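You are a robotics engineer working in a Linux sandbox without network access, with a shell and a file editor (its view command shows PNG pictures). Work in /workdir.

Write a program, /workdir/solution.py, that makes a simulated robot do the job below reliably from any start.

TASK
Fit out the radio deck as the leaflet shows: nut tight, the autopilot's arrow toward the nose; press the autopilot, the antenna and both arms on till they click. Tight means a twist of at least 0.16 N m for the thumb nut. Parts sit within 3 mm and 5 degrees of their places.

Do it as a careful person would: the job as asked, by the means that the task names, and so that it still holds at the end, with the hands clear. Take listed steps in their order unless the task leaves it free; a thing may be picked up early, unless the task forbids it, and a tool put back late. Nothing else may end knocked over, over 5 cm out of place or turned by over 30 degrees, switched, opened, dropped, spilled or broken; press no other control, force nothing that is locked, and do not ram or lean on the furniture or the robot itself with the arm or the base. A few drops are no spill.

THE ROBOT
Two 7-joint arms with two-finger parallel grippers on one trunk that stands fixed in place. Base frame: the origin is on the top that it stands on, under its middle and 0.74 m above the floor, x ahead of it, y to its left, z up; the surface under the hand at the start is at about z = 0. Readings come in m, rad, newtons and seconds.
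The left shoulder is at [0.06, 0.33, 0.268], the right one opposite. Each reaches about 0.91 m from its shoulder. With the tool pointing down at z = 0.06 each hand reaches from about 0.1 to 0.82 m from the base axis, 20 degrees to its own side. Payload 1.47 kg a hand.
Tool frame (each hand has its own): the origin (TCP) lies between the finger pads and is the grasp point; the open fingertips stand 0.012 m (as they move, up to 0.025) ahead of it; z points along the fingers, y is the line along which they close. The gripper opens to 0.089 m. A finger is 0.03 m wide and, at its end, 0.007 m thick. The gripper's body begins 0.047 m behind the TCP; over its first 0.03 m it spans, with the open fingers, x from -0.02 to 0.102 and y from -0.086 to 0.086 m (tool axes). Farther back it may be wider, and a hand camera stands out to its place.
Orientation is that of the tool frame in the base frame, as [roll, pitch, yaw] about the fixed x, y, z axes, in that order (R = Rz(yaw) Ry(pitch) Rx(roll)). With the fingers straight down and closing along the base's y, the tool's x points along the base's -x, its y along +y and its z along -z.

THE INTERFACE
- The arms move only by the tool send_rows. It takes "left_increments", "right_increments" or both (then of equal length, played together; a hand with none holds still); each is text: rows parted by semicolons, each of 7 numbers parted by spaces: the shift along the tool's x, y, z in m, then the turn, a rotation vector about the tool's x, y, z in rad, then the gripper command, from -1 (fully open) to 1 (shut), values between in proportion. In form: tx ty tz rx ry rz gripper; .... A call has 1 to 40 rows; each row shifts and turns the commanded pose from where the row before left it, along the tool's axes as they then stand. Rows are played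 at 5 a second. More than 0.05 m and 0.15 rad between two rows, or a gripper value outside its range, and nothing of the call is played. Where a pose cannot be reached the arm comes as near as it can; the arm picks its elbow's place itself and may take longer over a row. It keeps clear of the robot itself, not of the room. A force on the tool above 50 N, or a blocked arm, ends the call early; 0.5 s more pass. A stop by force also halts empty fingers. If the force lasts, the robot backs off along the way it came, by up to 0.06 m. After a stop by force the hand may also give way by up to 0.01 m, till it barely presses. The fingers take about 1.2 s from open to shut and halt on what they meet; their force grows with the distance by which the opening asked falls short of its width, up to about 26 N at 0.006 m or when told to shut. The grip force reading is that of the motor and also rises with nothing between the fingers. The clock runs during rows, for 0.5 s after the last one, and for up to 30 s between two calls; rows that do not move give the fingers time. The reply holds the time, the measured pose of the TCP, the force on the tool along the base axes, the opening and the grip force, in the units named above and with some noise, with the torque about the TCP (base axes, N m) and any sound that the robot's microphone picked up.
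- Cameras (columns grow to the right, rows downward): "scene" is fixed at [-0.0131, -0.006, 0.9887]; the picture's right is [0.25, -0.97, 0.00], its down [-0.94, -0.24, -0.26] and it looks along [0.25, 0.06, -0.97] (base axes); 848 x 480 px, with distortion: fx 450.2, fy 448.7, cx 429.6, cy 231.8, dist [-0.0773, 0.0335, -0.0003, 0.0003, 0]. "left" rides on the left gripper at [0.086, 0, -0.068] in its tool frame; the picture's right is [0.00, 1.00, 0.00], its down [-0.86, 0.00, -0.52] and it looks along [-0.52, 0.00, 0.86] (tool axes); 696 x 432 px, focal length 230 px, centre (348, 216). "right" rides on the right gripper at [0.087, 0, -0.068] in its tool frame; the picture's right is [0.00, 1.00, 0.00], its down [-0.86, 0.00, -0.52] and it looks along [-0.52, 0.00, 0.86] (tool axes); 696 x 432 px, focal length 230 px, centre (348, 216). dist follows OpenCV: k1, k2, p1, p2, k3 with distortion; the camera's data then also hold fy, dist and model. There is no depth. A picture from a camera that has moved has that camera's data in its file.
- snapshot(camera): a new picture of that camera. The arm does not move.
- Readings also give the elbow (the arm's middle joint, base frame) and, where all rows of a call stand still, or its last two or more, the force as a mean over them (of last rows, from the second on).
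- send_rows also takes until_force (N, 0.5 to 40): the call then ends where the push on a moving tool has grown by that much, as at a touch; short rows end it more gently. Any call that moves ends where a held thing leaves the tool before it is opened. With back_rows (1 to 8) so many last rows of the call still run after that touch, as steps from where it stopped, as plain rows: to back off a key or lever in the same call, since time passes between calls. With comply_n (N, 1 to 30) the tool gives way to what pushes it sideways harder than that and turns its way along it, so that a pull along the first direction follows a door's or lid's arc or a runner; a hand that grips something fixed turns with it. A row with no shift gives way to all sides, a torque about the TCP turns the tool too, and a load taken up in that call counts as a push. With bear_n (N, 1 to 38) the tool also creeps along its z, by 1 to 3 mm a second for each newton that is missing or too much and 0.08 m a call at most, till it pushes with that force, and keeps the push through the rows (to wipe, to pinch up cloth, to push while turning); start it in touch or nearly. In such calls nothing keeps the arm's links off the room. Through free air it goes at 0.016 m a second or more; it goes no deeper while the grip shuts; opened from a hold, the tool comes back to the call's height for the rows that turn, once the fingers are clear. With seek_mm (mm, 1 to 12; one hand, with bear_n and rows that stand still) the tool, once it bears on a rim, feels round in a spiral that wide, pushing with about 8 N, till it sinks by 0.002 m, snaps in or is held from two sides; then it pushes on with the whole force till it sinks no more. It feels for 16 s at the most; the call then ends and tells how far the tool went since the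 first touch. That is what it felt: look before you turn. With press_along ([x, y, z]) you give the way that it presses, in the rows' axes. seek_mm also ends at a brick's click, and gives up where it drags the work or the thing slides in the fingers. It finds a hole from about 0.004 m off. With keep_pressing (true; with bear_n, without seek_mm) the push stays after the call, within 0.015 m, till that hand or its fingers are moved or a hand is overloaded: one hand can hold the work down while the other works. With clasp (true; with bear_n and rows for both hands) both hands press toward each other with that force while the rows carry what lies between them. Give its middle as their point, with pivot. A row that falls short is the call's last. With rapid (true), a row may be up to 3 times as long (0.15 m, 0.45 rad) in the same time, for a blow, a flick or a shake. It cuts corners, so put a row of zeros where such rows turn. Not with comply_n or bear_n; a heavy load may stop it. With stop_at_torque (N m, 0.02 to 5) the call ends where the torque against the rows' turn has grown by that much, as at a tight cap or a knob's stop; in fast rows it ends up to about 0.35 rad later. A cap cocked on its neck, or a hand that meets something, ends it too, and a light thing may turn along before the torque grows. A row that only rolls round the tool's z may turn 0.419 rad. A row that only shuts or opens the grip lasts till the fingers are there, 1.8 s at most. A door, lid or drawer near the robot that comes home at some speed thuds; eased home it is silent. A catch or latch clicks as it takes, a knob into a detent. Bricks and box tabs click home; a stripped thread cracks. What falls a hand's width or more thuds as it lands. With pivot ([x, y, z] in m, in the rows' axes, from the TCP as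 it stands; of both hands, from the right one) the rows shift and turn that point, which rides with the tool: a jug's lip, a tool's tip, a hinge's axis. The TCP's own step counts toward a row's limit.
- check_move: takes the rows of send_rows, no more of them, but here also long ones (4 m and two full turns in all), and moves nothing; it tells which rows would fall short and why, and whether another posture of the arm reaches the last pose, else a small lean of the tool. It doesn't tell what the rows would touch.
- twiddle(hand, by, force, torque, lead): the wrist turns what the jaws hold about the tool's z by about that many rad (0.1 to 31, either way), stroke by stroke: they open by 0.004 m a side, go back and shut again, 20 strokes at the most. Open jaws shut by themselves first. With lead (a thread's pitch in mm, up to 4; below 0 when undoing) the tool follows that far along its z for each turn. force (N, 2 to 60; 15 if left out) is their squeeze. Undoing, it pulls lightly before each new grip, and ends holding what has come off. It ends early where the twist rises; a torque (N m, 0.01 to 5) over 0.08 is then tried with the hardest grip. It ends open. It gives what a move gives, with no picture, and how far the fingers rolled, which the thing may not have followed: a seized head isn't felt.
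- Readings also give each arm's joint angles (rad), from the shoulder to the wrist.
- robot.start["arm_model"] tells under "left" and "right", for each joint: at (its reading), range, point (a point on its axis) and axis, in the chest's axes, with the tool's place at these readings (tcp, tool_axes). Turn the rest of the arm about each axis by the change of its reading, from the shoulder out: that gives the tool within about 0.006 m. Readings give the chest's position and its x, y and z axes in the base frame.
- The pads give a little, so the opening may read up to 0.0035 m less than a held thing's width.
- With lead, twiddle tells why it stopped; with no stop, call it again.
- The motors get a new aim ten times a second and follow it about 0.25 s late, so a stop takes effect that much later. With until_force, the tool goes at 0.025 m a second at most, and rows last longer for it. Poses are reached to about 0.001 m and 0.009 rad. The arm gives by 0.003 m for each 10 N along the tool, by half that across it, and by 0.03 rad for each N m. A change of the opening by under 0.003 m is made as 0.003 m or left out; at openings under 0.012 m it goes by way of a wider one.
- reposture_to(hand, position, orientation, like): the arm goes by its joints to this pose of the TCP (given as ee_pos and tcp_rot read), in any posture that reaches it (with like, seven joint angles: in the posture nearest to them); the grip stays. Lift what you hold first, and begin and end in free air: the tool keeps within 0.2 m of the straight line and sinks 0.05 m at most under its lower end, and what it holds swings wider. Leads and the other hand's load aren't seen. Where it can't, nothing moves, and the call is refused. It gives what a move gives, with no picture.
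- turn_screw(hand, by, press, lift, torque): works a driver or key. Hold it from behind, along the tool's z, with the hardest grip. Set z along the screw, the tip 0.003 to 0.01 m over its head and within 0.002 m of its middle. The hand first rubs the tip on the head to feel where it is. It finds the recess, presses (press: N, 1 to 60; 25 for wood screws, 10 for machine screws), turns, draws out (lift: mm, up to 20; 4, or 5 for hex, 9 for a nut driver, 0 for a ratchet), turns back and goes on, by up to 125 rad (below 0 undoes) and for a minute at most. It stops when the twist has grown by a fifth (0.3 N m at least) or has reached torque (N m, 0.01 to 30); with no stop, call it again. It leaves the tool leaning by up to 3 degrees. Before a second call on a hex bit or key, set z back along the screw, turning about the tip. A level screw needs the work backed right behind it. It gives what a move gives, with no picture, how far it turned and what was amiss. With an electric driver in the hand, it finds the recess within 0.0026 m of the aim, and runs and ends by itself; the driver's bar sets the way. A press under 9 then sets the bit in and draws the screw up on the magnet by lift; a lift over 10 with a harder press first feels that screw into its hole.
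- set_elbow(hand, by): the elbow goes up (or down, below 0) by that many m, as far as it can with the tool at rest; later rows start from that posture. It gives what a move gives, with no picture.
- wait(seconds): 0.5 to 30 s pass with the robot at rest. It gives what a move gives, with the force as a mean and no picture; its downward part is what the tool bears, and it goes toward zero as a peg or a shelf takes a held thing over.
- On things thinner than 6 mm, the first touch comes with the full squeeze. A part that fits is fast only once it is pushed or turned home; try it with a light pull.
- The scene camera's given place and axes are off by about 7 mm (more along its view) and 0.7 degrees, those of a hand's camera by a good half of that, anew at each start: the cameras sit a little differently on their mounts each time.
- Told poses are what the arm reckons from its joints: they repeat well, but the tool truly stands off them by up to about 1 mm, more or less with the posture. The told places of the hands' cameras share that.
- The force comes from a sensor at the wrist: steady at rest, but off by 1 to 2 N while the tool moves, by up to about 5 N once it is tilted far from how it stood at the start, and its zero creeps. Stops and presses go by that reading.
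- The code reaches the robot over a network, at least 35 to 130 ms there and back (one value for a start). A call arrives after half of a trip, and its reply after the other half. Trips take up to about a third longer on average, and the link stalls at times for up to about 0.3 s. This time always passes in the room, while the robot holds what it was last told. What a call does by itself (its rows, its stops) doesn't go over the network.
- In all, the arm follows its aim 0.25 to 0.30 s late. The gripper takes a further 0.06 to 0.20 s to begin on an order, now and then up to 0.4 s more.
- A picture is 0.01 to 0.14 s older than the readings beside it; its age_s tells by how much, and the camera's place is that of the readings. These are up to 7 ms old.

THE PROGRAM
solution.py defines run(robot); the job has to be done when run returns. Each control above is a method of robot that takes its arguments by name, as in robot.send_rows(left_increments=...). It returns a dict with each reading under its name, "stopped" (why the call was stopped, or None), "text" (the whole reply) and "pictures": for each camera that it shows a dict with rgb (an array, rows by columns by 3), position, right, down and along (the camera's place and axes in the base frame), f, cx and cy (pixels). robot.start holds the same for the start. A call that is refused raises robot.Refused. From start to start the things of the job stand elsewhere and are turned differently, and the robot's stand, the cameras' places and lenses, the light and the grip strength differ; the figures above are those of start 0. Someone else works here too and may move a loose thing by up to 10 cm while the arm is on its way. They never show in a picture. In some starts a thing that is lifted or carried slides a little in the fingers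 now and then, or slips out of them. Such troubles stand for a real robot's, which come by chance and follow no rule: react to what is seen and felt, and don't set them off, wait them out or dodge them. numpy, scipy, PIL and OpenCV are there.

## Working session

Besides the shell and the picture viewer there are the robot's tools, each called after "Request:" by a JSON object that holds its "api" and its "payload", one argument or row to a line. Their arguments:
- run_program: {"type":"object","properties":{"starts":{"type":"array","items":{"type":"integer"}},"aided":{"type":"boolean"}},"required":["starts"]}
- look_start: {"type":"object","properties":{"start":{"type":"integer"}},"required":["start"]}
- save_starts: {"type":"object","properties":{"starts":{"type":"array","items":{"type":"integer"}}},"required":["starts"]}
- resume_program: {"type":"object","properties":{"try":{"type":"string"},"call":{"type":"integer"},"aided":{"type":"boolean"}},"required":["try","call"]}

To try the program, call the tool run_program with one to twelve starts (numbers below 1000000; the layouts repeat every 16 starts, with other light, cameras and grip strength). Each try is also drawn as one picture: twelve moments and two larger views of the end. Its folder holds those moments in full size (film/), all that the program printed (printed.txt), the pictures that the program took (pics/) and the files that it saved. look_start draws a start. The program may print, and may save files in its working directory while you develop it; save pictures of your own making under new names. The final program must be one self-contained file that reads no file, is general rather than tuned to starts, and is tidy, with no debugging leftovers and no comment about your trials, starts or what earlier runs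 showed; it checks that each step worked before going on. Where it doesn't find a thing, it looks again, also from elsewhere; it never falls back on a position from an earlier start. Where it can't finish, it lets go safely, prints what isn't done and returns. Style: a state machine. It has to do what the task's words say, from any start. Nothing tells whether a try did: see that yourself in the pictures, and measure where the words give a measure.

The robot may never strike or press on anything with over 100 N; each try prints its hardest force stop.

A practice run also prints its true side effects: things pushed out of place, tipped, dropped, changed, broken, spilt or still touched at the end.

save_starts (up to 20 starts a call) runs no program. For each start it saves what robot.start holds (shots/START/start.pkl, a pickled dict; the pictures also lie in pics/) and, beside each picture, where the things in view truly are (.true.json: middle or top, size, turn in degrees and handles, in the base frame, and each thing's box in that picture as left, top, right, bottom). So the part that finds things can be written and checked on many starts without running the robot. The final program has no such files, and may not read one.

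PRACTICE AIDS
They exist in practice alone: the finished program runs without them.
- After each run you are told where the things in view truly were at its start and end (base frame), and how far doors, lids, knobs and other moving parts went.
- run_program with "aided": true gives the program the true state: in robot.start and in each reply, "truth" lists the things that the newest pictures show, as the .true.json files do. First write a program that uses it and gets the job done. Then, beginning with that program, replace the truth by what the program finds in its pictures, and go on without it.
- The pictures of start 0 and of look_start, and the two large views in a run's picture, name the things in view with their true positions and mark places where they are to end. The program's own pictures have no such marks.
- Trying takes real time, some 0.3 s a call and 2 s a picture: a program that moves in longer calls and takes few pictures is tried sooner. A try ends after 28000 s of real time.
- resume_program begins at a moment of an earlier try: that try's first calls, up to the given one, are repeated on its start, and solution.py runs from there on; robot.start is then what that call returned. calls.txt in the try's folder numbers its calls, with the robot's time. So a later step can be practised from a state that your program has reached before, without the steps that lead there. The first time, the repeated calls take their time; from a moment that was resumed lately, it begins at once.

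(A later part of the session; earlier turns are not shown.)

View /workdir/view/q.png

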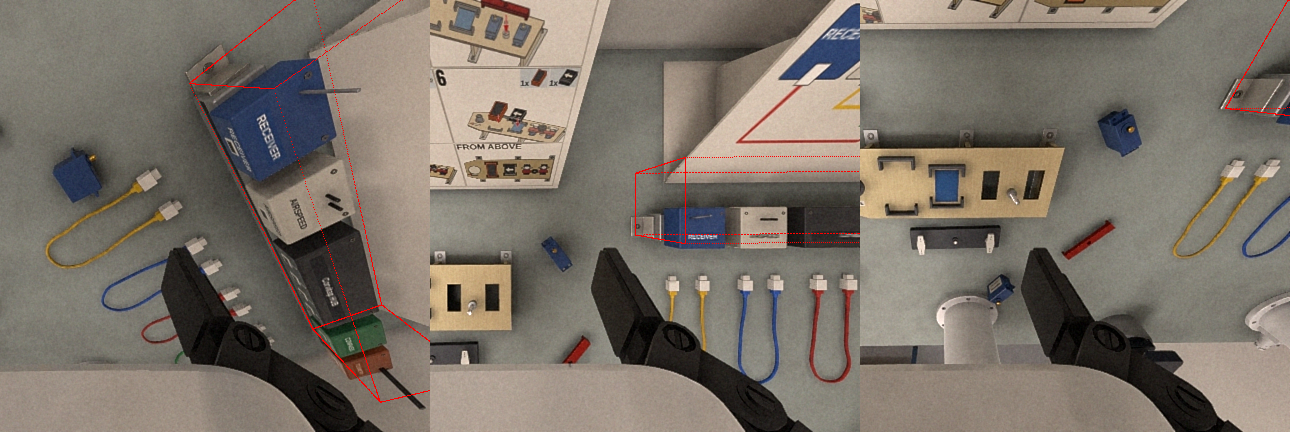

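```bash
cd /workdir && wc -l src/*.py && cat src/a_head.py src/b_geom.py src/c_things.py
```

```text
    11 src/a_head.py
   193 src/b_geom.py
   188 src/c_things.py
   120 src/d_view.py
   121 src/e_edges.py
   190 src/f_arm.py
   175 src/g_find.py
   187 src/h_room.py
   273 src/i_plan.py
   170 src/j_eyes.py
   410 src/k_job.py
  2038 total
import contextlib
import functools
import itertools
import re
import warnings

import cv2
import numpy as np
from scipy import ndimage
from scipy.spatial.transform import Rotation

# ---------------------------------------------------------------- geometry

X, Y, Z = np.eye(3)
rad = np.radians


def unit(v):
    return np.asarray(v, float) / np.linalg.norm(v)


def skew(v):
    return np.array([[0, -v[2], v[1]], [v[2], 0, -v[0]], [-v[1], v[0], 0]])


def turn(vector):
    """Rotation matrix of a rotation vector."""
    angle = np.linalg.norm(vector)
    if angle < 1e-12:
        return np.eye(3)
    k = skew(np.asarray(vector) / angle)
    return np.eye(3) + np.sin(angle) * k + (1 - np.cos(angle)) * k @ k


def turn_vector(matrix):
    return Rotation.from_matrix(matrix).as_rotvec()


def pose(place=(0, 0, 0), axes=None):
    t = np.eye(4)
    t[:3, 3] = place
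    if axes is not None:
        t[:3, :3] = axes
    return t


def flat_pose(x, y, yaw, z=0.0):
    return pose((x, y, z), turn(Z * yaw))


def twist(v):
    """Pose of three shifts and a rotation vector."""
    return pose(v[:3], turn(v[3:6]))


def inverse(t):
    return pose(-t[:3, :3].T @ t[:3, 3], t[:3, :3].T)


def apply(t, points):
    return np.asarray(points) @ t[:3, :3].T + t[:3, 3]


def shifted(t, by):
    return pose(by) @ t


def wrap(angle):
    return (angle + np.pi) % (2 * np.pi) - np.pi


def angle_between(a, b):
    return float(np.arccos(np.clip(unit(a) @ unit(b), -1, 1)))


def apart(a, b, point=(0, 0, 0)):
    """How far a point lies apart in two poses, and the angle between them."""
    return np.linalg.norm(apply(a, point) - apply(b, point)), np.linalg.norm(turn_vector(a[:3, :3].T @ b[:3, :3]))


def rectangle(sx, sy, cx=0.0, cy=0.0):
    return np.array([(-1, -1), (1, -1), (1, 1), (-1, 1)]) * (sx / 2, sy / 2) + (cx, cy)


def circle(diameter, cx=0.0, cy=0.0, sides=20):
    a = np.arange(sides) * 2 * np.pi / sides
    return np.c_[np.cos(a), np.sin(a)] * diameter / 2 * 1.008 + (cx, cy)


class Solid:
    """A convex body of one colour through outlines at given heights, in mm; a mark is a thin patch on a face."""

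    def __init__(self, colour, layers, axes=(0, 1, 2), mark=False):
        rings = np.array([np.c_[outline, np.full(len(outline), z)] for outline, z in layers]) / 1000
        self.rings = rings[:, :, np.argsort(axes)]
        self.colour, self.mark = colour, mark
        self.corners = self.rings.reshape(-1, 3)
        low, high = self.rings[:-1], self.rings[1:]
        sides = np.cross(np.roll(high, -1, 1) - low, high - np.roll(low, -1, 1))
        lids = [np.cross(r - r.mean(0), np.roll(r, -1, 0) - r.mean(0)).sum(0) for r in self.rings[[0, -1]]]
        normals = np.vstack([sides.reshape(-1, 3), lids])
        anchors = np.vstack([low.reshape(-1, 3), self.rings[[0, -1], 0]])
        normals *= np.sign(((anchors - self.corners.mean(0)) * normals).sum(1))[:, None]
        self.normals = normals / np.linalg.norm(normals, axis=1)[:, None]
        self.offsets = (self.normals * anchors).sum(1)
        count = self.rings.shape[1]
        walls = self.normals[:-2].reshape(-1, count, 3)
        bands = np.concatenate([np.tile(self.normals[-2], (1, count, 1)), walls, np.tile(self.normals[-1], (1, count, 1))])
        around = np.stack([self.rings, np.roll(self.rings, -1, 1), bands[:-1], bands[1:]], 2)
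        upright = np.stack([low, high, walls, np.roll(walls, 1, 1)], 2)
        self.edges = around[-1] if mark else np.concatenate([around, upright]).reshape(-1, 4, 3)


def prism(colour, outline, z0, z1, axes=(0, 1, 2)):
    return Solid(colour, [(outline, z0), (outline, z1)], axes)


def mark(colour, outline, z, side=1, axes=(0, 1, 2)):
    return Solid(colour, [(outline, z - 0.05 * side), (outline, z + 0.05 * side)], axes, mark=True)


def block(colour, sx, sy, profile, cx=0.0, cy=0.0):
    """A box whose profile lists heights and how far the walls are drawn in there."""
    return Solid(colour, [(rectangle(sx - 2 * k, sy - 2 * k, cx, cy), z) for z, k in profile])


def lathe(colour, profile, cx=0.0, cy=0.0, sides=20):
    """A round body whose profile lists heights and diameters."""
    return Solid(colour, [(circle(d, cx, cy, sides), z) for z, d in profile])


class Shape:
    """A union of convex solids."""

    def __init__(self, solids):
        self.solids = solids
        self.normals = np.vstack([s.normals for s in solids])
        self.offsets = np.concatenate([s.offsets for s in solids])
        counts = [len(s.offsets) for s in solids]
        self.first = np.cumsum([0] + counts[:-1])
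        self.colours = np.array([s.colour for s in solids])
        self.edges = np.concatenate([s.edges for s in solids])
        self.corners = np.vstack([s.corners for s in solids if not s.mark] or [solids[0].corners])
        self.middle = (self.corners.min(0) + self.corners.max(0)) / 2
        self.radius = np.linalg.norm(self.corners - self.middle, axis=1).max()
        self.centres = np.array([s.corners.mean(0) for s in solids])
        self.radii = np.array([np.linalg.norm(s.corners - c, axis=1).max() for s, c in zip(solids, self.centres)])

    def cast(self, eye, rays):
        """First hits of rays from the eye: the multiple of each ray, the colour and the normal there."""
        depth = np.full(len(rays), np.inf)
        colour = np.full(len(rays), NOTHING)
        normal = np.zeros((len(rays), 3))
        directions = rays / np.sqrt((rays ** 2).sum(1))[:, None]

        def passing(index, centre, radius):
            tangent = ((centre - eye) ** 2).sum() - radius ** 2
            return index[directions[index] @ (centre - eye) > np.sqrt(tangent)] if tangent > 0 else index

        near = passing(np.arange(len(rays)), self.middle, self.radius)
        for solid, centre, radius in zip(self.solids, self.centres, self.radii):
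            index = passing(near, centre, radius)
            if not len(index):
                continue
            slope = rays[index] @ solid.normals.T
            slope[slope == 0] = 1e-12
            t = (solid.offsets - solid.normals @ eye) / slope
            entries = np.where(slope < 0, t, -np.inf)
            enter = entries.max(1)
            hit = (enter < np.where(slope > 0, t, np.inf).min(1)) & (enter > 0) & (enter < depth[index])
            index = index[hit]
            depth[index], colour[index] = enter[hit], solid.colour
            normal[index] = solid.normals[entries[hit].argmax(1)]
        return depth, colour, normal

    def gap(self, points):
        """Distance of each point from the shape (a lower bound; below zero inside)."""
        heights = points @ self.normals.T - self.offsets
        return np.maximum.reduceat(heights, self.first, axis=1).min(1)

    def skin(self, spacing):
        """Evenly spread points on the outside, with their normals (as long as the area that each stands for) and colours."""
        low, high = self.corners.min(0), self.corners.max(0)
        counts = np.maximum(np.round((high - low) / spacing), 2).astype(int)
        cell, pieces = (high - low) / counts, []
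        for axis in range(3):
            lines = [[self.middle[k]] if k == axis else low[k] + cell[k] * (np.arange(counts[k]) + 0.5) for k in range(3)]
            grid = np.stack(np.meshgrid(*lines), -1).reshape(-1, 3)
            for side in (-50, 50):
                eye = self.middle + side * np.eye(3)[axis]
                depth, colour, normal = self.cast(eye, grid - eye)
                hit = np.isfinite(depth) & (np.abs(normal).argmax(1) == axis)
                area = cell.prod() / cell[axis] / np.abs(normal[hit, axis])
                pieces.append((eye + depth[hit, None] * (grid[hit] - eye), normal[hit] * area[:, None], colour[hit]))
        return [np.concatenate(column) for column in zip(*pieces)]

    def cloud(self):
        """Points on the faces and edges, dense enough to keep a finger out."""
        spacing = 0.015 if self.radius > 0.2 else 0.004
        lines = [np.linspace(a, b, int(2 * np.linalg.norm(b - a) / spacing) + 2)
                 for s in self.solids if not s.mark for a, b in s.edges[:, :2]]
        points = np.vstack([self.skin(spacing)[0], *lines])
        return points[np.unique(np.round(points / (0.35 * spacing)), axis=0, return_index=True)[1]]
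# ---------------------------------------------------------------- the things, in mm

# Each colour is told relative to the table's, in logarithms: brightness, red against blue and green against magenta.
NOTHING, UNKNOWN, TABLE, BROWN, PAPER, WOOD, CHAR, GREY, SKY, BLUE, RED, ORANGE, BLACK, WHITE, STEEL, GOLD = range(16)
TONES = np.array([  # mean, spread
    [(0, 0, 0), (9, 9, 9)], [(-1, 0, 0), (9, 9, 9)],
    [(-0.05, 0, 0), (0.22, 0.022, 0.01)], [(-0.3, 0.56, 0), (0.15, 0.05, 0.02)],
    [(0.25, 0.09, -0.03), (0.22, 0.03, 0.015)], [(0.15, 0.34, 0.04), (0.2, 0.045, 0.018)],
    [(-1.2, 0.15, 0), (0.4, 0.18, 0.04)], [(-0.65, -0.03, -0.05), (0.32, 0.04, 0.017)],
    [(-0.55, -0.85, -0.03), (0.2, 0.13, 0.035)], [(-0.75, -0.6, -0.1), (0.35, 0.17, 0.03)],
    [(-0.7, 1.15, -0.45), (0.45, 0.4, 0.15)], [(-0.45, 0.85, -0.08), (0.45, 0.27, 0.045)],
    [(-0.95, 0.01, -0.04), (0.38, 0.04, 0.02)], [(0.28, 0.055, -0.032), (0.28, 0.035, 0.015)],
    [(-0.05, 0.13, -0.02), (0.3, 0.09, 0.025)], [(-0.25, 0.65, 0.1), (0.4, 0.3, 0.1)]])
TONE_OF_LOGS = np.array([(1 / 3, 1, -0.5), (1 / 3, 0, 1), (1 / 3, -1, -0.5)], np.float32)
PALETTE = 125 * np.exp(TONES[:, 0] @ np.linalg.inv(TONE_OF_LOGS))

DECK_TOP = 34.7
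SLOTS, STUD_X, SPLINE_X, AUTOPILOT_Y, BATTERY_Y, SOCKET_Y = (28, -28), -9, 10, 84, 144, 202


def cradle(y, length, width, height):
    """Two U-shaped walls on the deck that face each other."""
    outlines = [rectangle(4, width, s * (length - 4) / 2, y) for s in (-1, 1)]
    outlines += [rectangle(15, 4, s * (length - 15) / 2, y + r * (width - 4) / 2) for s in (-1, 1) for r in (-1, 1)]
    return [prism(GREY, outline, DECK_TOP, DECK_TOP + height) for outline in outlines]


def deck_shape():
    """The origin lies on the table between the slots, y points to the nose and x to the splines' side."""
    top = DECK_TOP
    outline = np.array([(-48, -55), (48, -55), (48, 190), (34, 230), (-34, 230), (-48, 190)])
    plate = prism(CHAR, outline, top - 4.8, top - 0.1)
    plate.edges = plate.edges[:len(outline)]
    solids = [plate, mark(WOOD, outline, top - 0.1), prism(SKY, rectangle(44, 30, 0, AUTOPILOT_Y), top, top + 1.4),
              lathe(STEEL, [(top, 12), (top + 7.4, 12)], STUD_X), lathe(STEEL, [(top, 6), (top + 30.4, 6)], STUD_X, 0, 12),
              lathe(GREY, [(top, 25.7), (top + 2.3, 25.7)], 0, SOCKET_Y),
              lathe(GREY, [(top, 17.8), (top + 20.4, 17.8)], 0, SOCKET_Y), mark(BLACK, circle(10.1, 0, SOCKET_Y), top + 20.4)]
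    solids += [mark(CHAR, rectangle(40.7, 20.7, 0, y), top) for y in SLOTS]
    for y in (-52, 57, 180):
        for support in (prism(UNKNOWN, rectangle(128, 18, 0, y), 0, 3), prism(CHAR, rectangle(95, 6, 0, y), 3, top - 4.8)):
            support.edges = support.edges[:0]
            solids.append(support)
    return Shape(solids + cradle(AUTOPILOT_Y, 58.8, 44.8, 6.2) + cradle(BATTERY_Y, 79, 43, 8.2))


def fingertip(opening):
    """How far the fingertips stand ahead of the TCP, in m."""
    return np.interp(opening, [0.011, 0.022, 0.033, 0.04, 0.056, 0.071, 0.089],
                     [0.0247, 0.0246, 0.0239, 0.0232, 0.0209, 0.017, 0.0113])


def gripper_shape(opening):
    """What a hand's camera sees of its own gripper, in the tool's frame."""
    half, tip = opening * 500, fingertip(opening) * 1000

    def blade(x, end, r):
        return np.array([(-x, tip - 39), (x, tip - 39), (x, end - r), (x - r, end), (r - x, end), (-x, end - r)])

    layers = [(blade(14.8, tip - 0.5, 2), 0, 2), (blade(15.9, tip, 2), 2, 7.2), (blade(8.5, tip - 7, 4), 7.2, 14),
              (rectangle(30, 50, 0, tip - 62), 2, 42)]
    fingers = [prism(UNKNOWN, outline, s * (half + a), s * (half + b), (0, 2, 1)) for outline, a, b in layers for s in (-1, 1)]
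    return Shape(fingers + [prism(UNKNOWN, rectangle(66, 130), -120, -47)])


def servo_shape():
    label = mark(WHITE, rectangle(30, 17, 0, 14), -10, -1, (0, 2, 1))
    return Shape([block(BLUE, 40, 20, [(0, 1.4), (1.4, 0), (35.4, 0), (36.3, 0.9)]), prism(BLUE, rectangle(54, 19), 26.2, 28.7),
                  lathe(BLUE, [(36.3, 13), (38.3, 13)], SPLINE_X),
                  lathe(GOLD, [(38.3, 5.4), (44, 5.4), (44.8, 4)], SPLINE_X, 0, 12), label])


def bar_shape():
    lips = [block(RED, 4, 13, [(0, 0.8), (0.8, 0), (6, 0)], s * 41) for s in (-1, 1)]
    hole = circle(6.6, sides=12)
    return Shape([prism(RED, rectangle(86, 13), 6, 12.8), mark(CHAR, hole, 12.8), mark(CHAR, hole, 6, -1), *lips])


def nut_shape():
    return Shape([lathe(BLACK, [(0, 13), (0.6, 14), (9, 14)]), lathe(BLACK, [(9, 25.3), (20, 25.3)])])


def servo_arm_shape():
    plate = np.array([(-18, -3.5), (0, -6), (18, -3.5), (18, 3.5), (0, 6), (-18, 3.5)])
    return Shape([lathe(WHITE, [(0, 11), (0.5, 12), (6, 12)]), prism(WHITE, plate, 6, 10), mark(CHAR, circle(5.6, sides=12), 0, -1)])


def battery_shape():
    return Shape([block(ORANGE, 70, 34, [(0, 1.8), (1.8, 0), (18.2, 0), (20, 1.8)]), mark(GREY, rectangle(60, 27), 20)])


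def autopilot_shape():
    arrow = [mark(WHITE, np.array([(-11.3, 1.5), (11.3, 1.5), (0, 14.5)]), 17), mark(WHITE, rectangle(9, 15, 0, -6), 17)]
    return Shape([block(BLACK, 50, 36, [(0, 1.3), (1.3, 0), (15.7, 0), (17, 1.3)]), *arrow])


def antenna_shape():
    return Shape([lathe(BLACK, [(0, 7.6), (1, 9.6), (44, 9.6)], sides=12),
                  lathe(WHITE, [(44, 37.8), (45.6, 42), (54.2, 42), (57.7, 37.2)], sides=24)])


def strip_shape():
    pegs = [lathe(GREY, [(8, 9), (13.9, 9)], x, 0, 12) for x in (-54, 0, 54)]
    return Shape([prism(GREY, rectangle(144, 40), 0, 8), *pegs])


def holder_shape():
    return Shape([lathe(GREY, [(0, 48), (3, 48)], sides=24), lathe(GREY, [(3, 17), (19.5, 17)])])


def board_shape():
    """A leaflet that leans back; the origin is the middle of its foot and x points behind it."""
    return Shape([Solid(PAPER, [(rectangle(4, 420, 2), 0), (rectangle(4, 420, 137), 265)])])


class Kind:
    """A sort of thing.

    turns tells how often it looks the same in a turn about its z. downs are the directions that can point down while
    it lies on the table; let go with one of the tips pointing down, it topples onto its foot. A perch is a height at
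    which it may be found upright but is not to be put. A pinch is two opposite flats for the jaws: the axis across
    them, their middle and the size of the box that they span.
    """

    def __init__(self, name, shape, colour, turns=1, downs=((0, 0, -1),), pinches=(), perch=None, tips=()):
        self.name, self.shape, self.colour = name, shape, colour
        self.symmetries = np.array([flat_pose(0, 0, 2 * np.pi * k / turns) for k in range(turns)])
        self.rests, self.tips = ([self.rest(down) for down in directions] for directions in (downs, tips))
        self.stances = self.rests if perch is None else [pose(Z * perch / 1000), *self.rests]
        self.pinches = [(axis, np.array(middle) / 1000, np.array(size) / 1000) for axis, middle, size in pinches]
        self.skin = shape.skin(min(shape.radius / 7, 0.014))
        points, _, colours = self.skin
        self.anchor = points[colours == colour].mean(0)

    def rest(self, down):
        """The pose in which the thing lies on the table with that direction down."""
        across = np.cross(down, -Z)
        axes = turn((unit(across) if across.any() else Y) * angle_between(down, -Z))
        return pose(-Z * (self.shape.corners @ axes[2]).min(), axes)


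class Thing:
    """One thing of a kind. Its pose is None while it is held or lost; then `near` is where to look for it first.

    It is sure once it has been seen well from close by. Its dead ends are poses in which no hand got at it.
    """

    def __init__(self, kind, place=None):
        self.kind, self.shape, self.pose = kind, kind.shape, place
        self.fixed, self.near, self.sure, self.dead_ends = kind not in LOOSE, None, False, []

    @property
    def middle(self):
        return apply(self.pose, self.shape.middle)

    def lose(self, near=None):
        self.near = self.middle if near is None else near
        self.pose, self.fixed, self.sure = None, False, False


FOOT, TOP, SIDES, ENDS = (0, 0, -1), (0, 0, 1), [(0, 1, 0), (0, -1, 0)], [(1, 0, 0), (-1, 0, 0)]
DECK = Kind('deck', deck_shape(), WOOD)
BOARD = Kind('leaflet', board_shape(), PAPER)
STRIP = Kind('peg strip', strip_shape(), GREY, 2)
HOLDER = Kind('antenna holder', holder_shape(), GREY, 24)
SERVO = Kind('servo', servo_shape(), BLUE, 1, [FOOT, *SIDES, (25, 0, -7), (-25, 0, -7), (-8.5, 0, 27)],
             [(1, (0, 0, 18.4), (38, 20, 34)), (0, (0, 0, 27.45), (54, 18, 2))])
BAR = Kind('clamp bar', bar_shape(), RED, 2, [FOOT, SIDES[0], ENDS[0], TOP],
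           [(1, (0, 0, 9.4), (84, 13, 6)), (2, (0, 0, 9.4), (76, 12, 6.8))])
NUT = Kind('thumb nut', nut_shape(), BLACK, 24, [FOOT, ENDS[0], (9, 0, -5.3), TOP],
           [(1, (0, 0, 14.5), (2, 25.3, 10)), (2, (0, 0, 10), (10, 10, 20)), (1, (0, 0, 4.5), (2, 14, 8))])
SERVO_ARM = Kind('servo arm', servo_arm_shape(), WHITE, 2, [FOOT, TOP, (0.14, 1, 0), (-0.14, 1, 0)],
                 [(1, (0, 0, 5.2), (2, 12, 9.2)), (2, (0, 0, 5), (8, 8, 10)), (0, (0, 0, 8), (36, 6.5, 3.5))], perch=14,
                 tips=[(0, 0.27, -1), (0, 0.5, -1), (1, 0, -0.27), (1, 0, -0.03)])
BATTERY = Kind('battery', battery_shape(), ORANGE, 2, [FOOT, SIDES[0], ENDS[0], TOP],
               [(1, (0, 0, 10), (68, 34, 16.4)), (0, (0, 0, 10), (70, 32, 16.4))])
AUTOPILOT = Kind('autopilot', autopilot_shape(), BLACK, 1, [FOOT, *SIDES, *ENDS, TOP],
                 [(1, (0, 0, 8.5), (48, 36, 14.4)), (0, (0, 0, 8.5), (50, 34, 14.4))])
ANTENNA = Kind('antenna', antenna_shape(), WHITE, 24, [ENDS[0], (45, 0, -16.8), TOP],
               [(1, (0, 0, 49.9), (2, 42, 8.6)), (2, (12, 0, 50.85), (12, 16, 13.7))], perch=0)
LOOSE = [STRIP, BATTERY, BAR, SERVO, SERVO, ANTENNA, AUTOPILOT, HOLDER, SERVO_ARM, SERVO_ARM, NUT]


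def stand_shape(shoulders):
    """The arms' bases and the camera's mast."""
    solids = [lathe(UNKNOWN, [(0, 70), (900, 70)], sides=12), lathe(UNKNOWN, [(0, 120), (45, 120)], sides=12)]
    for x, y, z in np.array(shoulders) * 1000:
        solids += [lathe(UNKNOWN, [(0, 130), (15, 130)], x, y, 12), lathe(UNKNOWN, [(0, 100), (z, 100)], x, y, 12)]
    return Shape(solids)
```

```bash
cd /workdir && cat src/h_room.py src/i_plan.py
```

```text
# ---------------------------------------------------------------- the room

SIDE_WALL, BACK_WALL = -0.76, 0.383  # from the deck
ARMS_APART = 0.18
CELL, LEVELS = 0.005, np.arange(0, 0.051, 0.01)


def hand_boxes(narrow, wide):
    """Boxes in the tool's frame round the gripper at all openings between two; y counts to both sides."""
    near, far, tip = narrow * 500, wide * 500, fingertip(narrow) * 1000
    return np.array([[(-16.7, near - 0.3, -44), (16.7, far + 8, tip)], [(-9.5, near, -44), (9.5, far + 14.5, tip - 7.2)],
                     [(-19, near, -80), (19, far + 45, tip - 37)], [(-30, -1, -140), (30, 64, -44)],
                     [(-41, -1, -160), (41, 45, -68)], [(0, -1, -110), (108, 34, -44)], [(0, -1, -110), (120, 30, -68)]]) / 1000


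def headroom(boxes, tools, points, table=True, run_up=0.1):
    """How far each tool pose, come along its z from the run-up, can go on before a box meets a point or the table."""
    room = np.full(len(tools), 1.0)
    for first in range(0, len(tools) if len(points) else 0, 200):
        piece = tools[first:first + 200]
        local = piece[:, :3, :3].transpose(0, 2, 1).astype(np.float32) @ (points.T - piece[:, :3, 3:]).astype(np.float32)
        x, y, z = local[:, 0], np.abs(local[:, 1]), local[:, 2]
        for low, high in boxes.astype(np.float32):
            under = (x > low[0]) & (x < high[0]) & (y > low[1]) & (y < high[1]) & (z > low[2] - run_up)
            room[first:first + 200] = np.minimum(room[first:first + 200], np.where(under, z, 1).min(1) - high[2])
    if table:
        corners = np.array([(x, s * high[1], high[2]) for low, high in boxes for x in (low[0], high[0]) for s in (-1, 1)])
        heights = (tools[:, 2, :3] @ corners.T).min(1) + tools[:, 2, 3] - 0.001
        room = np.minimum(room, heights / np.maximum(-tools[:, 2, 2], 0.1))
    return room


def thinned(points, spacing):
    return points[np.unique(np.round(points / spacing).astype(int) @ (1, 2000, 4000000), return_index=True)[1]]


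class Room:
    """The things on the table, where it has been seen bare, and how the arms get about among them."""

    def __init__(self, arms):
        self.arms = arms
        self.stand = Thing(Kind('stand', stand_shape([arm.shoulder for arm in arms]), UNKNOWN), np.eye(4))
        self.deck, self.boards = Thing(DECK), []
        self.loose = [Thing(kind) for kind in LOOSE]
        self.cells = grid(np.arange(0, 0.7, CELL), np.arange(-0.45, 0.95, CELL), LEVELS).reshape(140, -1, len(LEVELS), 3)
        self.seen, self.free = np.zeros((2, *self.cells.shape[:3]), bool)
        self.bench = np.zeros(self.cells.shape[:2], bool)
        self.clutter, self.failures = np.zeros((0, 3)), []

    def things(self, *without):
        return [t for t in (self.stand, self.deck, *self.boards, *self.loose) if t.pose is not None and t not in without]

    def lost(self):
        return [thing for thing in self.loose if thing.near is not None]

    def covered(self, *without):
        """For each cell of the table, its distance from the nearest known thing."""
        empty = np.ones(self.cells.shape[:2], bool)
        for thing in self.things(*without):
            index = np.round((apply(thing.pose, thing.shape.cloud) - self.cells[0, 0, 0])[:, :2] / CELL).astype(int)
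            empty[tuple(np.clip(index, 0, np.array(empty.shape) - 1).T)] = False
        return ndimage.distance_transform_edt(empty) * CELL

    def chart(self, views):
        """Notes where these pictures show the bare table; what none of them sees through is clutter."""
        for view in views:
            row, column, backdrop, in_sight = view.behind(apply(inverse(view.pose), self.cells))
            in_sight &= backdrop == TABLE
            bench, brown = (in_sight & (view.likeness[colour, row, column] > 0.7) for colour in (TABLE, BROWN))
            self.seen |= in_sight
            self.free |= bench | brown
            self.bench |= bench[..., 0]
        solid = np.logical_and.accumulate(~self.free, 2) & (self.seen[..., 0] & (self.covered() > 0.02))[..., None]
        solid = ndimage.binary_opening(solid, np.ones((2, 2, 1)))
        self.clutter = self.cells[solid & ~ndimage.binary_erosion(solid)]

    def obstacles(self, spot, radius, *without):
        """Points on all that stands round the spot: dense near it, sparse farther off."""
        points = np.vstack([self.clutter] + [apply(t.pose, t.shape.cloud) for t in self.things(*without)])
        distance = np.linalg.norm(points - spot, axis=1)
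        return np.vstack([points[distance < radius], thinned(points[(distance >= radius) & (distance < radius + 0.19)], 0.014)])

    def odds(self, thing, place):
        """How likely the thing is to lie so off the table: not at all in free air, and little if sunk into others."""
        cloud = apply(place, thing.shape.cloud)
        gaps = np.min([other.shape.gap(apply(inverse(other.pose), cloud)) for other in self.things(thing)], 0)
        sunk = ((gaps < -0.001) | (cloud[:, 2] < -0.001)).mean()
        return max(1 - 4 * sunk, 0.2) * (gaps.min() < 0.004)

    def parking(self, arm):
        """Where an arm waits while the other works."""
        if arm is self.arms[0]:
            return tool_pose((0.12, 0.87, 0.33), rad(85))
        deck_y = np.inf if self.deck.pose is None else self.deck.pose[1, 3]
        return tool_pose((0.3, min(-0.33, deck_y - 0.55), 0.4), 0)

    def leeway(self, arm, joints):
        """By how much more than they must the arm's links keep off the table, the walls, the leaflets and the robot."""
        links, other = arm.links(joints), self.arms[arm is self.arms[0]]
        parked = other.links(other.solve(self.parking(other))[0])[0]
        gaps = [links[:, :-1, 2] - 0.09, np.linalg.norm(links[:, :, None] - parked, axis=3).min(2) - ARMS_APART]
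        if self.deck.pose is not None:
            x, y = self.deck.pose[:2, 3]
            gaps += [links[..., 1] - (y + SIDE_WALL + 0.07), x + BACK_WALL - 0.065 - links[..., 0]]
        for board in self.boards:
            points = apply(inverse(board.pose), links[:, :-1]).reshape(-1, 3)
            gaps.append(board.shape.gap(points).reshape(len(links), -1) - 0.075)
        posts = [(arm.shoulder, links[:, 10:-1], 0.12), (other.shoulder, links, ARMS_APART), (Z, links[:, :-1], 0.085)]
        for top, points, need in posts:
            gaps.append(np.linalg.norm(np.maximum(points - top, (-9, -9, 0)), axis=2) - need)
        return np.hstack(gaps).min(1)

    def strain(self, arm, tools):
        """What speaks against each tool pose for the arm: endless where it is out of reach."""
        if not len(tools):
            return np.zeros(0)
        joints, good = arm.solve(tools)
        leeway = self.leeway(arm, joints)
        cost = (0.25 * (joints[:, 6] / 2.85) ** 4 + 0.3 * (joints[:, 4] / 1.9) ** 2 + np.maximum(1.1 - joints[:, 3], 0)
                + np.maximum(-0.9 - joints[:, 1], 0) + 25 * np.maximum(0.03 - leeway, 0))
        return np.where(good & (leeway > 0), cost, np.inf)

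    def strain_at(self, arm, spots):
        """The same for the fingers straight down on spots of the table, but never endless."""
        headings = np.arctan2(*(spots - arm.shoulder)[:, 1::-1].T)
        return self.strain(arm, np.array([tool_pose(spot + Z * 0.03, h) for spot, h in zip(spots, headings)])).clip(0, 3)

    def way_is_clear(self, arm, stops):
        """Whether the arm and its load get by the joints from one posture to the next without coming near anything."""
        joints = np.vstack([np.linspace(start, end, int(np.abs(end - start).max() / 0.04) + 2)[1:]
                            for start, end in zip(stops, stops[1:])])
        if self.leeway(arm, joints).min() < min(self.leeway(arm, stops[0][None])[0], 0) - 0.006:
            return False
        tools, berth = arm.forward(joints)[0], np.array([-1, 1])[:, None] * 0.006
        points = np.vstack([self.clutter] + [apply(t.pose, t.shape.cloud) for t in self.things(self.stand)])
        points = thinned(points[points[:, 2] > tools[:, 2, 3].min() - 0.13], 0.006)
        boxes = hand_boxes(0.011, arm.opening) * ((1, 0, 1), (1, 1, 1))
        clear = headroom(boxes + berth, tools, points, run_up=0) > 0
        if arm.load:
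            corners, places = arm.load.shape.corners, tools @ arm.in_hand
            clear &= headroom((corners.min(0), corners.max(0)) + berth[None], places, points, table=False, run_up=0) > 0
            clear &= (places[:, 2, :3] @ corners.T).min(1) + places[:, 2, 3] > 0.006
        return clear.all()

    def routes(self, arm, target):
        """Lists of stops on the way to the target, the lowest and shortest first."""
        yield [target]
        start = arm.tool
        (start_joints, end_joints), _ = arm.solve([start, target])
        halfway, swung, unswung = arm.forward(np.array([(start_joints + end_joints) / 2, [end_joints[0], *start_joints[1:]],
                                                        [start_joints[0], *end_joints[1:]]]))[0]
        middle, top = (start[:3, 3] + target[:3, 3]) / 2, max(start[2, 3], target[2, 3])
        detours = [[pose(middle, halfway[:3, :3])], [pose((0.33, *middle[1:]), halfway[:3, :3])], [swung], [unswung],
                   [pose((0.33, *end[1:3, 3]), halfway[:3, :3]) for end in (start, target)]]
        for rise, detour in itertools.product((0.015, 0.04, 0.09, 0.16, 0.26), detours):
            stops = [shifted(stop, Z * (top + rise - stop[2, 3])) for stop in (start, *detour, target)]
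            yield [*stops[1:-1], target]
            yield [*stops, target]

    def try_travel(self, arm, target):
        """Takes the tool to the target through free air, if there is a way."""
        refusals = 0
        for route in self.routes(arm, target):
            joints, good = arm.solve(route)
            if refusals < 4 and good.all() and self.way_is_clear(arm, [arm.joints, *joints]):
                for stop, angles in zip(route, joints):
                    before = arm.tool, arm.joints
                    if not arm.reposture(stop, angles):
                        break
                else:
                    return True
                if arm.stopped:
                    arm.reposture(*before)
                    return False
                refusals += 1
        return False

    def travel(self, arm, target):
        if not self.try_travel(arm, target):
            raise Trouble(f'the {arm.name} arm finds no free way')

    def free_spots(self, thing):
        """Places on the bare bench with room for the thing and the fingers, and how much room is to spare."""
        clearance = np.minimum(self.covered(thing), ndimage.distance_transform_edt(ndimage.binary_closing(
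            self.bench | (self.covered() < 0.01), iterations=2)) * CELL)[::4, ::4] - thing.shape.radius
        roomy = clearance > 0.012
        return self.cells[::4, ::4, 0][roomy], clearance[roomy]
# ---------------------------------------------------------------- choosing grips and places

DEPTHS = np.arange(-0.024, 0.0165, 0.001)
SHIFTS = np.array([0, 3, -3, 6, -6, 11, -11, 19, -19, 30, -30]) / 1000
WIDE_JAWS, SNUG_JAWS = ((0.006, 0), (0.0025, 0.8)), ((0.003, 0), (0.0018, 0.3))  # room beside each finger, its cost
REGRIP, STEEPEST, LONGEST_DRAG, LONGEST_FALL = 6.0, rad(62), 0.04, 0.016
HAND_CAMERA = (0.086, 0, -0.068)


@functools.cache
class Grips:
    """The lines along which the jaws can come onto a kind of thing, and the cost of a hold at each depth on them."""

    def __init__(self, kind):
        tools, widths, costs = [], [], []
        for number, (axis, middle, size) in enumerate(kind.pinches):
            across, u, v = np.roll(np.eye(3), -axis, 0)
            flat = middle + grid(*[[0] if k == axis else np.linspace(-0.5, 0.5, 17) for k in range(3)]) * size
            width, tip = size[axis], fingertip(size[axis])
            lines = []
            for angle, side in grid(rad(np.arange(0, 360, 15)), (1, -1)):
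                z = np.cos(angle) * u + np.sin(angle) * v
                x = np.cross(side * across, z)
                lines += [pose(middle + x * shift - z * tip, np.c_[x, side * across, z])
                          for shift in SHIFTS if abs(shift) < np.abs(x) @ size / 2 + 0.0105]
            lines = np.array(lines)
            local = (flat - lines[:, None, :3, 3]) @ lines[:, :3, :3]
            bite = (tip + DEPTHS[:, None] - local[:, None, :, 2]) * (np.abs(local[:, None, :, 0]) < 0.0145)
            touching = (bite > 0.0005) & (bite < 0.032)
            count = np.maximum(touching.sum(2), 0.1)
            lever = touching @ (flat - middle) / count[..., None]
            off_centre = (touching @ local[:, :, :1])[..., 0] / count
            sight = middle - lines[:, :3] @ (*HAND_CAMERA, 1)
            end_on = sight[:, 2:] ** 2 / (sight ** 2).sum(1, keepdims=True)
            cost = (np.log(count.max() / count) + ((lever / (0.011, 0.011, 0.04)) ** 2).sum(2) + (off_centre / 0.012) ** 2
                    + 2 * end_on ** 4 + 8 * DEPTHS + 0.8 * number)
            limit = headroom(hand_boxes(width + 0.003, width + 0.003), lines, kind.shape.cloud, table=False)
            costs.append(np.where((bite.max(2) > 0.0035) & (DEPTHS <= limit[:, None]), cost, np.inf))
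            tools.append(lines)
            widths.append(np.full(len(lines), width))
        self.tools, self.widths, self.costs = (np.concatenate(column) for column in (tools, widths, costs))


class Access:
    """What it costs to have the jaws on a thing in one pose, for each line and depth; without an arm, on a bare table.

    With a fall, the thing may be let go up to that high where the fingers would meet the table first.
    """

    def __init__(self, room, thing, place, jaws, arm=None, steepest=STEEPEST, fall=0.0):
        grips = Grips(thing.kind)
        places = place @ thing.kind.symmetries
        tools = places[:, None] @ grips.tools
        tilt = np.arccos(np.clip(-tools[..., 2, 2], -1, 1))
        cost = np.where(tilt < steepest, (tilt / rad(38)) ** 2 + 0.6 * tilt + 6 * np.abs(tools[..., 2, 1]), np.inf)
        cost[np.abs(tools[..., 2, 1]) > (0.7 if place is thing.pose else 0.3)] = np.inf
        points = np.zeros((0, 3))
        if arm:
            points = room.obstacles(apply(place, thing.shape.middle), thing.shape.radius + 0.04, thing)
            for poses in (tools, backed_off(tools)):
                cost[np.isfinite(cost)] += room.strain(arm, poses[np.isfinite(cost)])
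            for failed_arm, failed in room.failures:
                alike = np.abs((tools - failed)[..., :3, :] * (1, 1, 1, 10)).max((2, 3)) < 0.3
                cost += 3 * alike * (failed_arm is arm)
        self.options, tables = [], []
        for spare, price in jaws:
            limit = np.full(cost.shape, -1.0)
            for width in np.unique(grips.widths):
                chosen = np.isfinite(cost) & (grips.widths == width)
                limit[chosen] = headroom(hand_boxes(width, width + 2 * spare), tools[chosen], points) - 0.0006
            self.options += [(copy, spare) for copy in places]
            lack = np.maximum(DEPTHS - limit[..., None], 0) * np.abs(np.cos(tilt))[..., None]
            tables.append(np.where(lack <= fall, cost[..., None] + price + 2 * (lack > 0) + 250 * lack, np.inf))
        self.tables = np.concatenate(tables)
        self.costs = self.tables.min(0)

    def best(self, line, depth):
        """The thing's pose, among those that look the same, and the room beside each finger."""
        return self.options[self.tables[:, line, depth].argmin()]


class Move:
    """One carry: the grip in the thing's frame, the way out from where it lies, and where it goes."""

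    def __init__(self, arm, grip, width, source, spare):
        self.arm, self.grip, self.width, self.source, self.spare = arm, grip, width, source, spare
        self.way_out, self.target, self.release, self.final = np.zeros(3), None, 0.0, False

    @property
    def tool(self):
        return self.source @ self.grip


class Planner:
    """Plans the next carry of a thing toward its seat, by way of the table if it has to be turned over or fetched."""

    def __init__(self, room, arms, thing, step):
        self.room, self.arms, self.thing, self.grips = room, arms, thing, Grips(thing.kind)
        self.seat = Access(room, thing, room.deck.pose @ step.seat, SNUG_JAWS, arms[0], step.steepest)
        self.seat.costs += 1.5 * np.maximum(self.grips.costs - 2, 0)
        if step.fastening == 'screw':
            self.seat.costs[np.abs(self.grips.tools[:, :2, 3]).max(1) > 0.001] = np.inf
        rests, tips = thing.kind.rests, thing.kind.tips
        takings = [Access(room, thing, rest, WIDE_JAWS[:1]).costs + self.grips.costs for rest in rests]
        self.landings = [Access(room, thing, rest, WIDE_JAWS[:1], fall=LONGEST_FALL) for rest in rests + tips]
        self.left_to_do = np.full(len(rests + tips), np.inf)
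        for _ in range(5):
            self.by_table = np.array([rest.costs + REGRIP + cost for rest, cost in zip(self.landings, self.left_to_do)])
            onward = np.minimum(self.by_table.min(0), self.seat.costs)
            self.left_to_do[:len(rests)] = [(taking + onward).min() for taking in takings]
            self.left_to_do[len(rests):] = [self.left_to_do[0] + 3 * angle_between(tip[2, :3], Z) ** 4 for tip in tips]

    def totals(self, arm, place):
        """The arm's access to the thing at that place, and the cost of the whole way to the seat for each hold."""
        access = Access(self.room, self.thing, place, WIDE_JAWS, arm)
        onward = np.minimum(self.by_table.min(0), self.seat.costs) if arm is self.arms[0] else self.by_table.min(0) + 2
        return access, access.costs + self.grips.costs + onward

    def next_move(self):
        """The best carry from where the thing lies, if there is one."""
        candidates = []
        for arm in self.arms:
            if not candidates or min(entry[0] for entry in candidates) > REGRIP:
                access, totals = self.totals(arm, self.thing.pose)
                candidates += [(totals[line].min(), arm, access, line, totals[line].argmin())
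                               for line in np.argsort(totals.min(1))[:30] if np.isfinite(totals[line].min())]
        for cost, arm, access, line, depth in sorted(candidates, key=lambda entry: entry[0]):
            move = Move(arm, along(self.grips.tools[line], DEPTHS[depth]), self.grips.widths[line], *access.best(line, depth))
            move.final = arm is self.arms[0] and self.seat.costs[line, depth] <= self.by_table[:, line, depth].min()
            move.cost = cost  #dev
            if move.final:
                move.target, move.release = self.seat.best(line, depth)
            else:
                number = self.by_table[:, line, depth].argmin()
                rest, move.release = self.landings[number].best(line, depth)
                left_to_do = self.left_to_do[number] if number < len(self.thing.kind.rests) else None
            if self.find_way_out(move) and (move.final or self.find_stopover(move, rest, left_to_do)):
                return move
        return None

    def passage(self, shifts):
        """How near the thing comes to anything that it does not touch now, when it is shifted by each of the shifts."""
        shape, place = self.thing.shape, self.thing.pose
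        reach = shape.radius + np.linalg.norm(shifts, axis=1).max()
        local = apply(inverse(place), self.room.obstacles(self.thing.middle, reach, self.thing))
        others = local[(np.linalg.norm(local - shape.middle, axis=1) < reach) & (shape.gap(local) > 0.001)]
        gaps = []
        for moved in others - (shifts @ place[:3, :3])[:, None]:
            gaps.append(shape.gap(moved[((moved - shape.middle) ** 2).sum(1) < (shape.radius + 0.004) ** 2]).min(initial=1))
        return np.array(gaps)

    def ways_out(self):
        """Paths on which the thing gets out from under and between others: straight up, or after a step aside."""
        rise, paths = np.r_[2:20:2, 20:46:5][:, None] * Z / 1000, []
        if self.thing.middle[2] > DECK_TOP / 1000 or self.passage(rise).min() > 0.0005:
            paths.append(np.vstack([np.zeros(3), rise]))
        for length, heading in grid((0.008, 0.016, 0.026, 0.038, 0.052), rad(np.arange(0, 360, 22.5))):
            aside = np.linspace(0, (length * np.cos(heading), length * np.sin(heading), 0.002), int(length / 0.004) + 1)
            if len(paths) < 6 and self.passage(aside).min() > 0.0005 and self.passage(aside[-1] + rise).min() > 0.003:
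                paths.append(np.vstack([aside, aside[-1] + rise]))
        return paths

    def hand_gets_by(self, arm, width, tool, shifts):
        tools = np.array([shifted(tool, shift) for shift in shifts])
        points = self.room.obstacles(self.thing.middle, self.thing.shape.radius + 0.09, self.thing)
        return headroom(hand_boxes(width, width), tools, points).min() > -0.001 and self.room.strain(arm, tools).max() < np.inf

    def find_way_out(self, move):
        for path in self.ways_out:
            move.way_out = path[-1] - Z * 0.045
            if self.hand_gets_by(move.arm, move.width, move.tool, [*path, move.way_out + Z * CARRY_HEIGHT]):
                return True
        return False

    def touches(self, arm):
        """Poses in which the shut fingertips touch the thing's top and nothing else, the best first."""
        cloud = apply(self.thing.pose, self.thing.shape.cloud)
        top = cloud[cloud[:, 2] > cloud[:, 2].max() - 0.001].mean(0)
        corners = grid((0, -0.012, 0.012), (0, -0.005, 0.005), [fingertip(0)])
        leans = [(0, 0), *grid(rad([15, 30, 45]), rad(np.arange(0, 360, 45)))]
        tools, costs = [], []
        for (lean, toward), heading in itertools.product(leans, rad(np.arange(0, 360, 30))):
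            tool = pose(top, turn(lean * turn(Z * toward)[0])) @ tool_pose((0, 0, 0), heading)
            offsets = corners @ tool[:3, :3].T
            for k in np.flatnonzero(offsets[:, 2] < offsets[:, 2].min() + 0.0005):
                tools.append(shifted(tool, -offsets[k]))
                costs.append(3 * lean + 60 * np.linalg.norm(corners[k, :2]))
        tools, points = np.array(tools), self.room.obstacles(top, 0.06, self.thing)
        costs += self.room.strain(arm, tools) + self.room.strain(arm, backed_off(tools))
        costs[headroom(hand_boxes(0, 0), tools, points) < 0.002] = np.inf
        return tools[np.argsort(costs)[:np.isfinite(costs).sum()]]

    def next_drag(self):
        """An arm, its pose on top of the thing and a shift that gets the thing into the open."""
        room, thing, shifts = self.room, self.thing, []
        for heading in rad(np.arange(0, 360, 15)):
            path = np.arange(0.004, 0.1, 0.004)[:, None] * turn(Z * heading)[0]
            shifts += list(path[np.minimum.accumulate(self.passage(path + Z * 0.002)) > 0][4::3])
        ends, points = thing.middle + np.reshape(shifts, (-1, 3)), room.obstacles(thing.middle, 0.2, thing)
        points = points[points[:, 2] > apply(thing.pose, thing.shape.corners)[:, 2].min() + 0.002]
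        clearance = np.array([np.linalg.norm((points - end)[:, :2], axis=1).min(initial=1) for end in ends])
        costs = (60 * np.maximum(thing.shape.radius + 0.03 - clearance, 0) + room.strain_at(self.arms[0], ends)
                 + 5 * np.linalg.norm(ends - thing.middle, axis=1))
        for arm in self.arms:
            tools = self.touches(arm)
            tools = tools[np.unique(np.geomspace(1, len(tools), 16).astype(int)) - 1] if len(tools) else tools
            for k, tool in itertools.product(np.argsort(costs)[:20], tools):
                shift = shifts[k] * min(1, LONGEST_DRAG / np.linalg.norm(shifts[k]))
                if self.hand_gets_by(arm, 0, tool, np.linspace(0, shift, 8)):
                    return arm, tool, shift
        thing.dead_ends.append(thing.pose)
        thing.lose()
        raise Trouble('no hand gets at it where it lies')

    def fits_seat(self, move, seat):
        """Whether the fingers, as they now hold the thing, keep clear of all else when it is in its seat."""
        tool = seat @ inverse(move.arm.in_hand)
        points = self.room.obstacles(seat[:3, 3], self.thing.shape.radius + 0.04, self.thing)
        boxes = hand_boxes(move.width, move.width + 2 * SNUG_JAWS[-1][0]) + np.array([(1, 0, 0), (-1, -1, 0)]) / 1000
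        return headroom(boxes, tool[None], points)[0] > -0.001 and np.isfinite(self.room.strain(move.arm, tool[None])[0])

    @staticmethod
    def fall(move, place):
        """How high over that place the thing is when the hand meets the table."""
        tool = place @ move.grip
        return max(headroom(hand_boxes(move.width, move.width + 2 * move.release), tool[None], [])[0] * tool[2, 2], 0)

    def put_aside(self, move):
        """Turns a carry into one that ends on the table: on one of the thing's sides, or else as it hangs in the hand."""
        move.grip, move.final, move.release = inverse(move.arm.in_hand), False, WIDE_JAWS[0][0]
        choices = []
        for rest, left_to_do in zip(self.thing.kind.rests, self.left_to_do):
            for place in rest @ self.thing.kind.symmetries:
                lean, fall = 1 + (place @ move.grip)[2, 2], self.fall(move, place)
                if lean < 1 - np.cos(STEEPEST) and fall < LONGEST_FALL:
                    choices.append((left_to_do + 6 * lean + 600 * fall, place, left_to_do))
        hanging = tool_pose((0, 0, 0), 0) @ move.arm.in_hand
        hanging = shifted(hanging, -Z * apply(hanging, self.thing.shape.corners)[:, 2].min())
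        choices = [*sorted(choices, key=lambda entry: entry[0])[:4], (None, hanging, None)]
        return any(self.find_stopover(move, place, left_to_do) for _, place, left_to_do in choices)

    def find_stopover(self, move, rest, left_to_do):
        """Chooses a free place on the table from which the thing is well taken up again, if it is known how it will lie."""
        room, thing, main = self.room, self.thing, self.arms[0]
        rest = shifted(rest, -apply(rest, thing.shape.middle) * (1, 1, 0))
        fall = Z * self.fall(move, rest)
        spots, clearance = room.free_spots(thing)
        reach = np.linalg.norm((spots - main.shoulder)[:, :2], axis=1)
        costs = (30 * np.maximum(0.05 - clearance, 0) + 12 * np.maximum(np.abs(reach - 0.38) - 0.1, 0)
                 + np.linalg.norm(spots - move.source[:3, 3], axis=1))
        costs += room.strain_at(move.arm, spots)
        for _, failed in room.failures:
            costs += 3 * (np.linalg.norm((spots - failed[:3, 3])[:, :2], axis=1) < 0.08)
        choices = []
        for _ in range(min(8, len(spots))):
            best = costs.argmin()
            places = flat_poses(grid(*spots[best, :2, None], rad(np.arange(0, 360, 20)))) @ rest
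            tools, points = shifted(places @ move.grip, fall), room.obstacles(spots[best], thing.shape.radius + 0.04, thing)
            strain = sum(room.strain(move.arm, t) for t in (tools, backed_off(tools), shifted(tools, Z * CARRY_HEIGHT)))
            strain[headroom(hand_boxes(move.width, move.width + 2 * move.release + 0.006), tools, points) < -0.001] = np.inf
            choices += [(costs[best] + cost / 3, place) for cost, place in zip(strain, places) if np.isfinite(cost)]
            costs[np.linalg.norm(spots - spots[best], axis=1) < 0.05] = np.inf
        tried = []
        for cost, place in sorted(choices, key=lambda entry: entry[0]):
            if len(tried) < 10 and all(np.abs((place - other)[:3] * (1, 1, 1, 8)).max() > 0.7 for _, other in tried):
                onward = 0 if left_to_do is None else self.totals(main, place)[1].min()
                tried.append((cost + onward, place))
                if onward < (left_to_do or 0) + 1.2:
                    break
        cost, place = min(tried, key=lambda entry: entry[0], default=(np.inf, rest))
        move.target = shifted(place, fall)
        return np.isfinite(cost)
```

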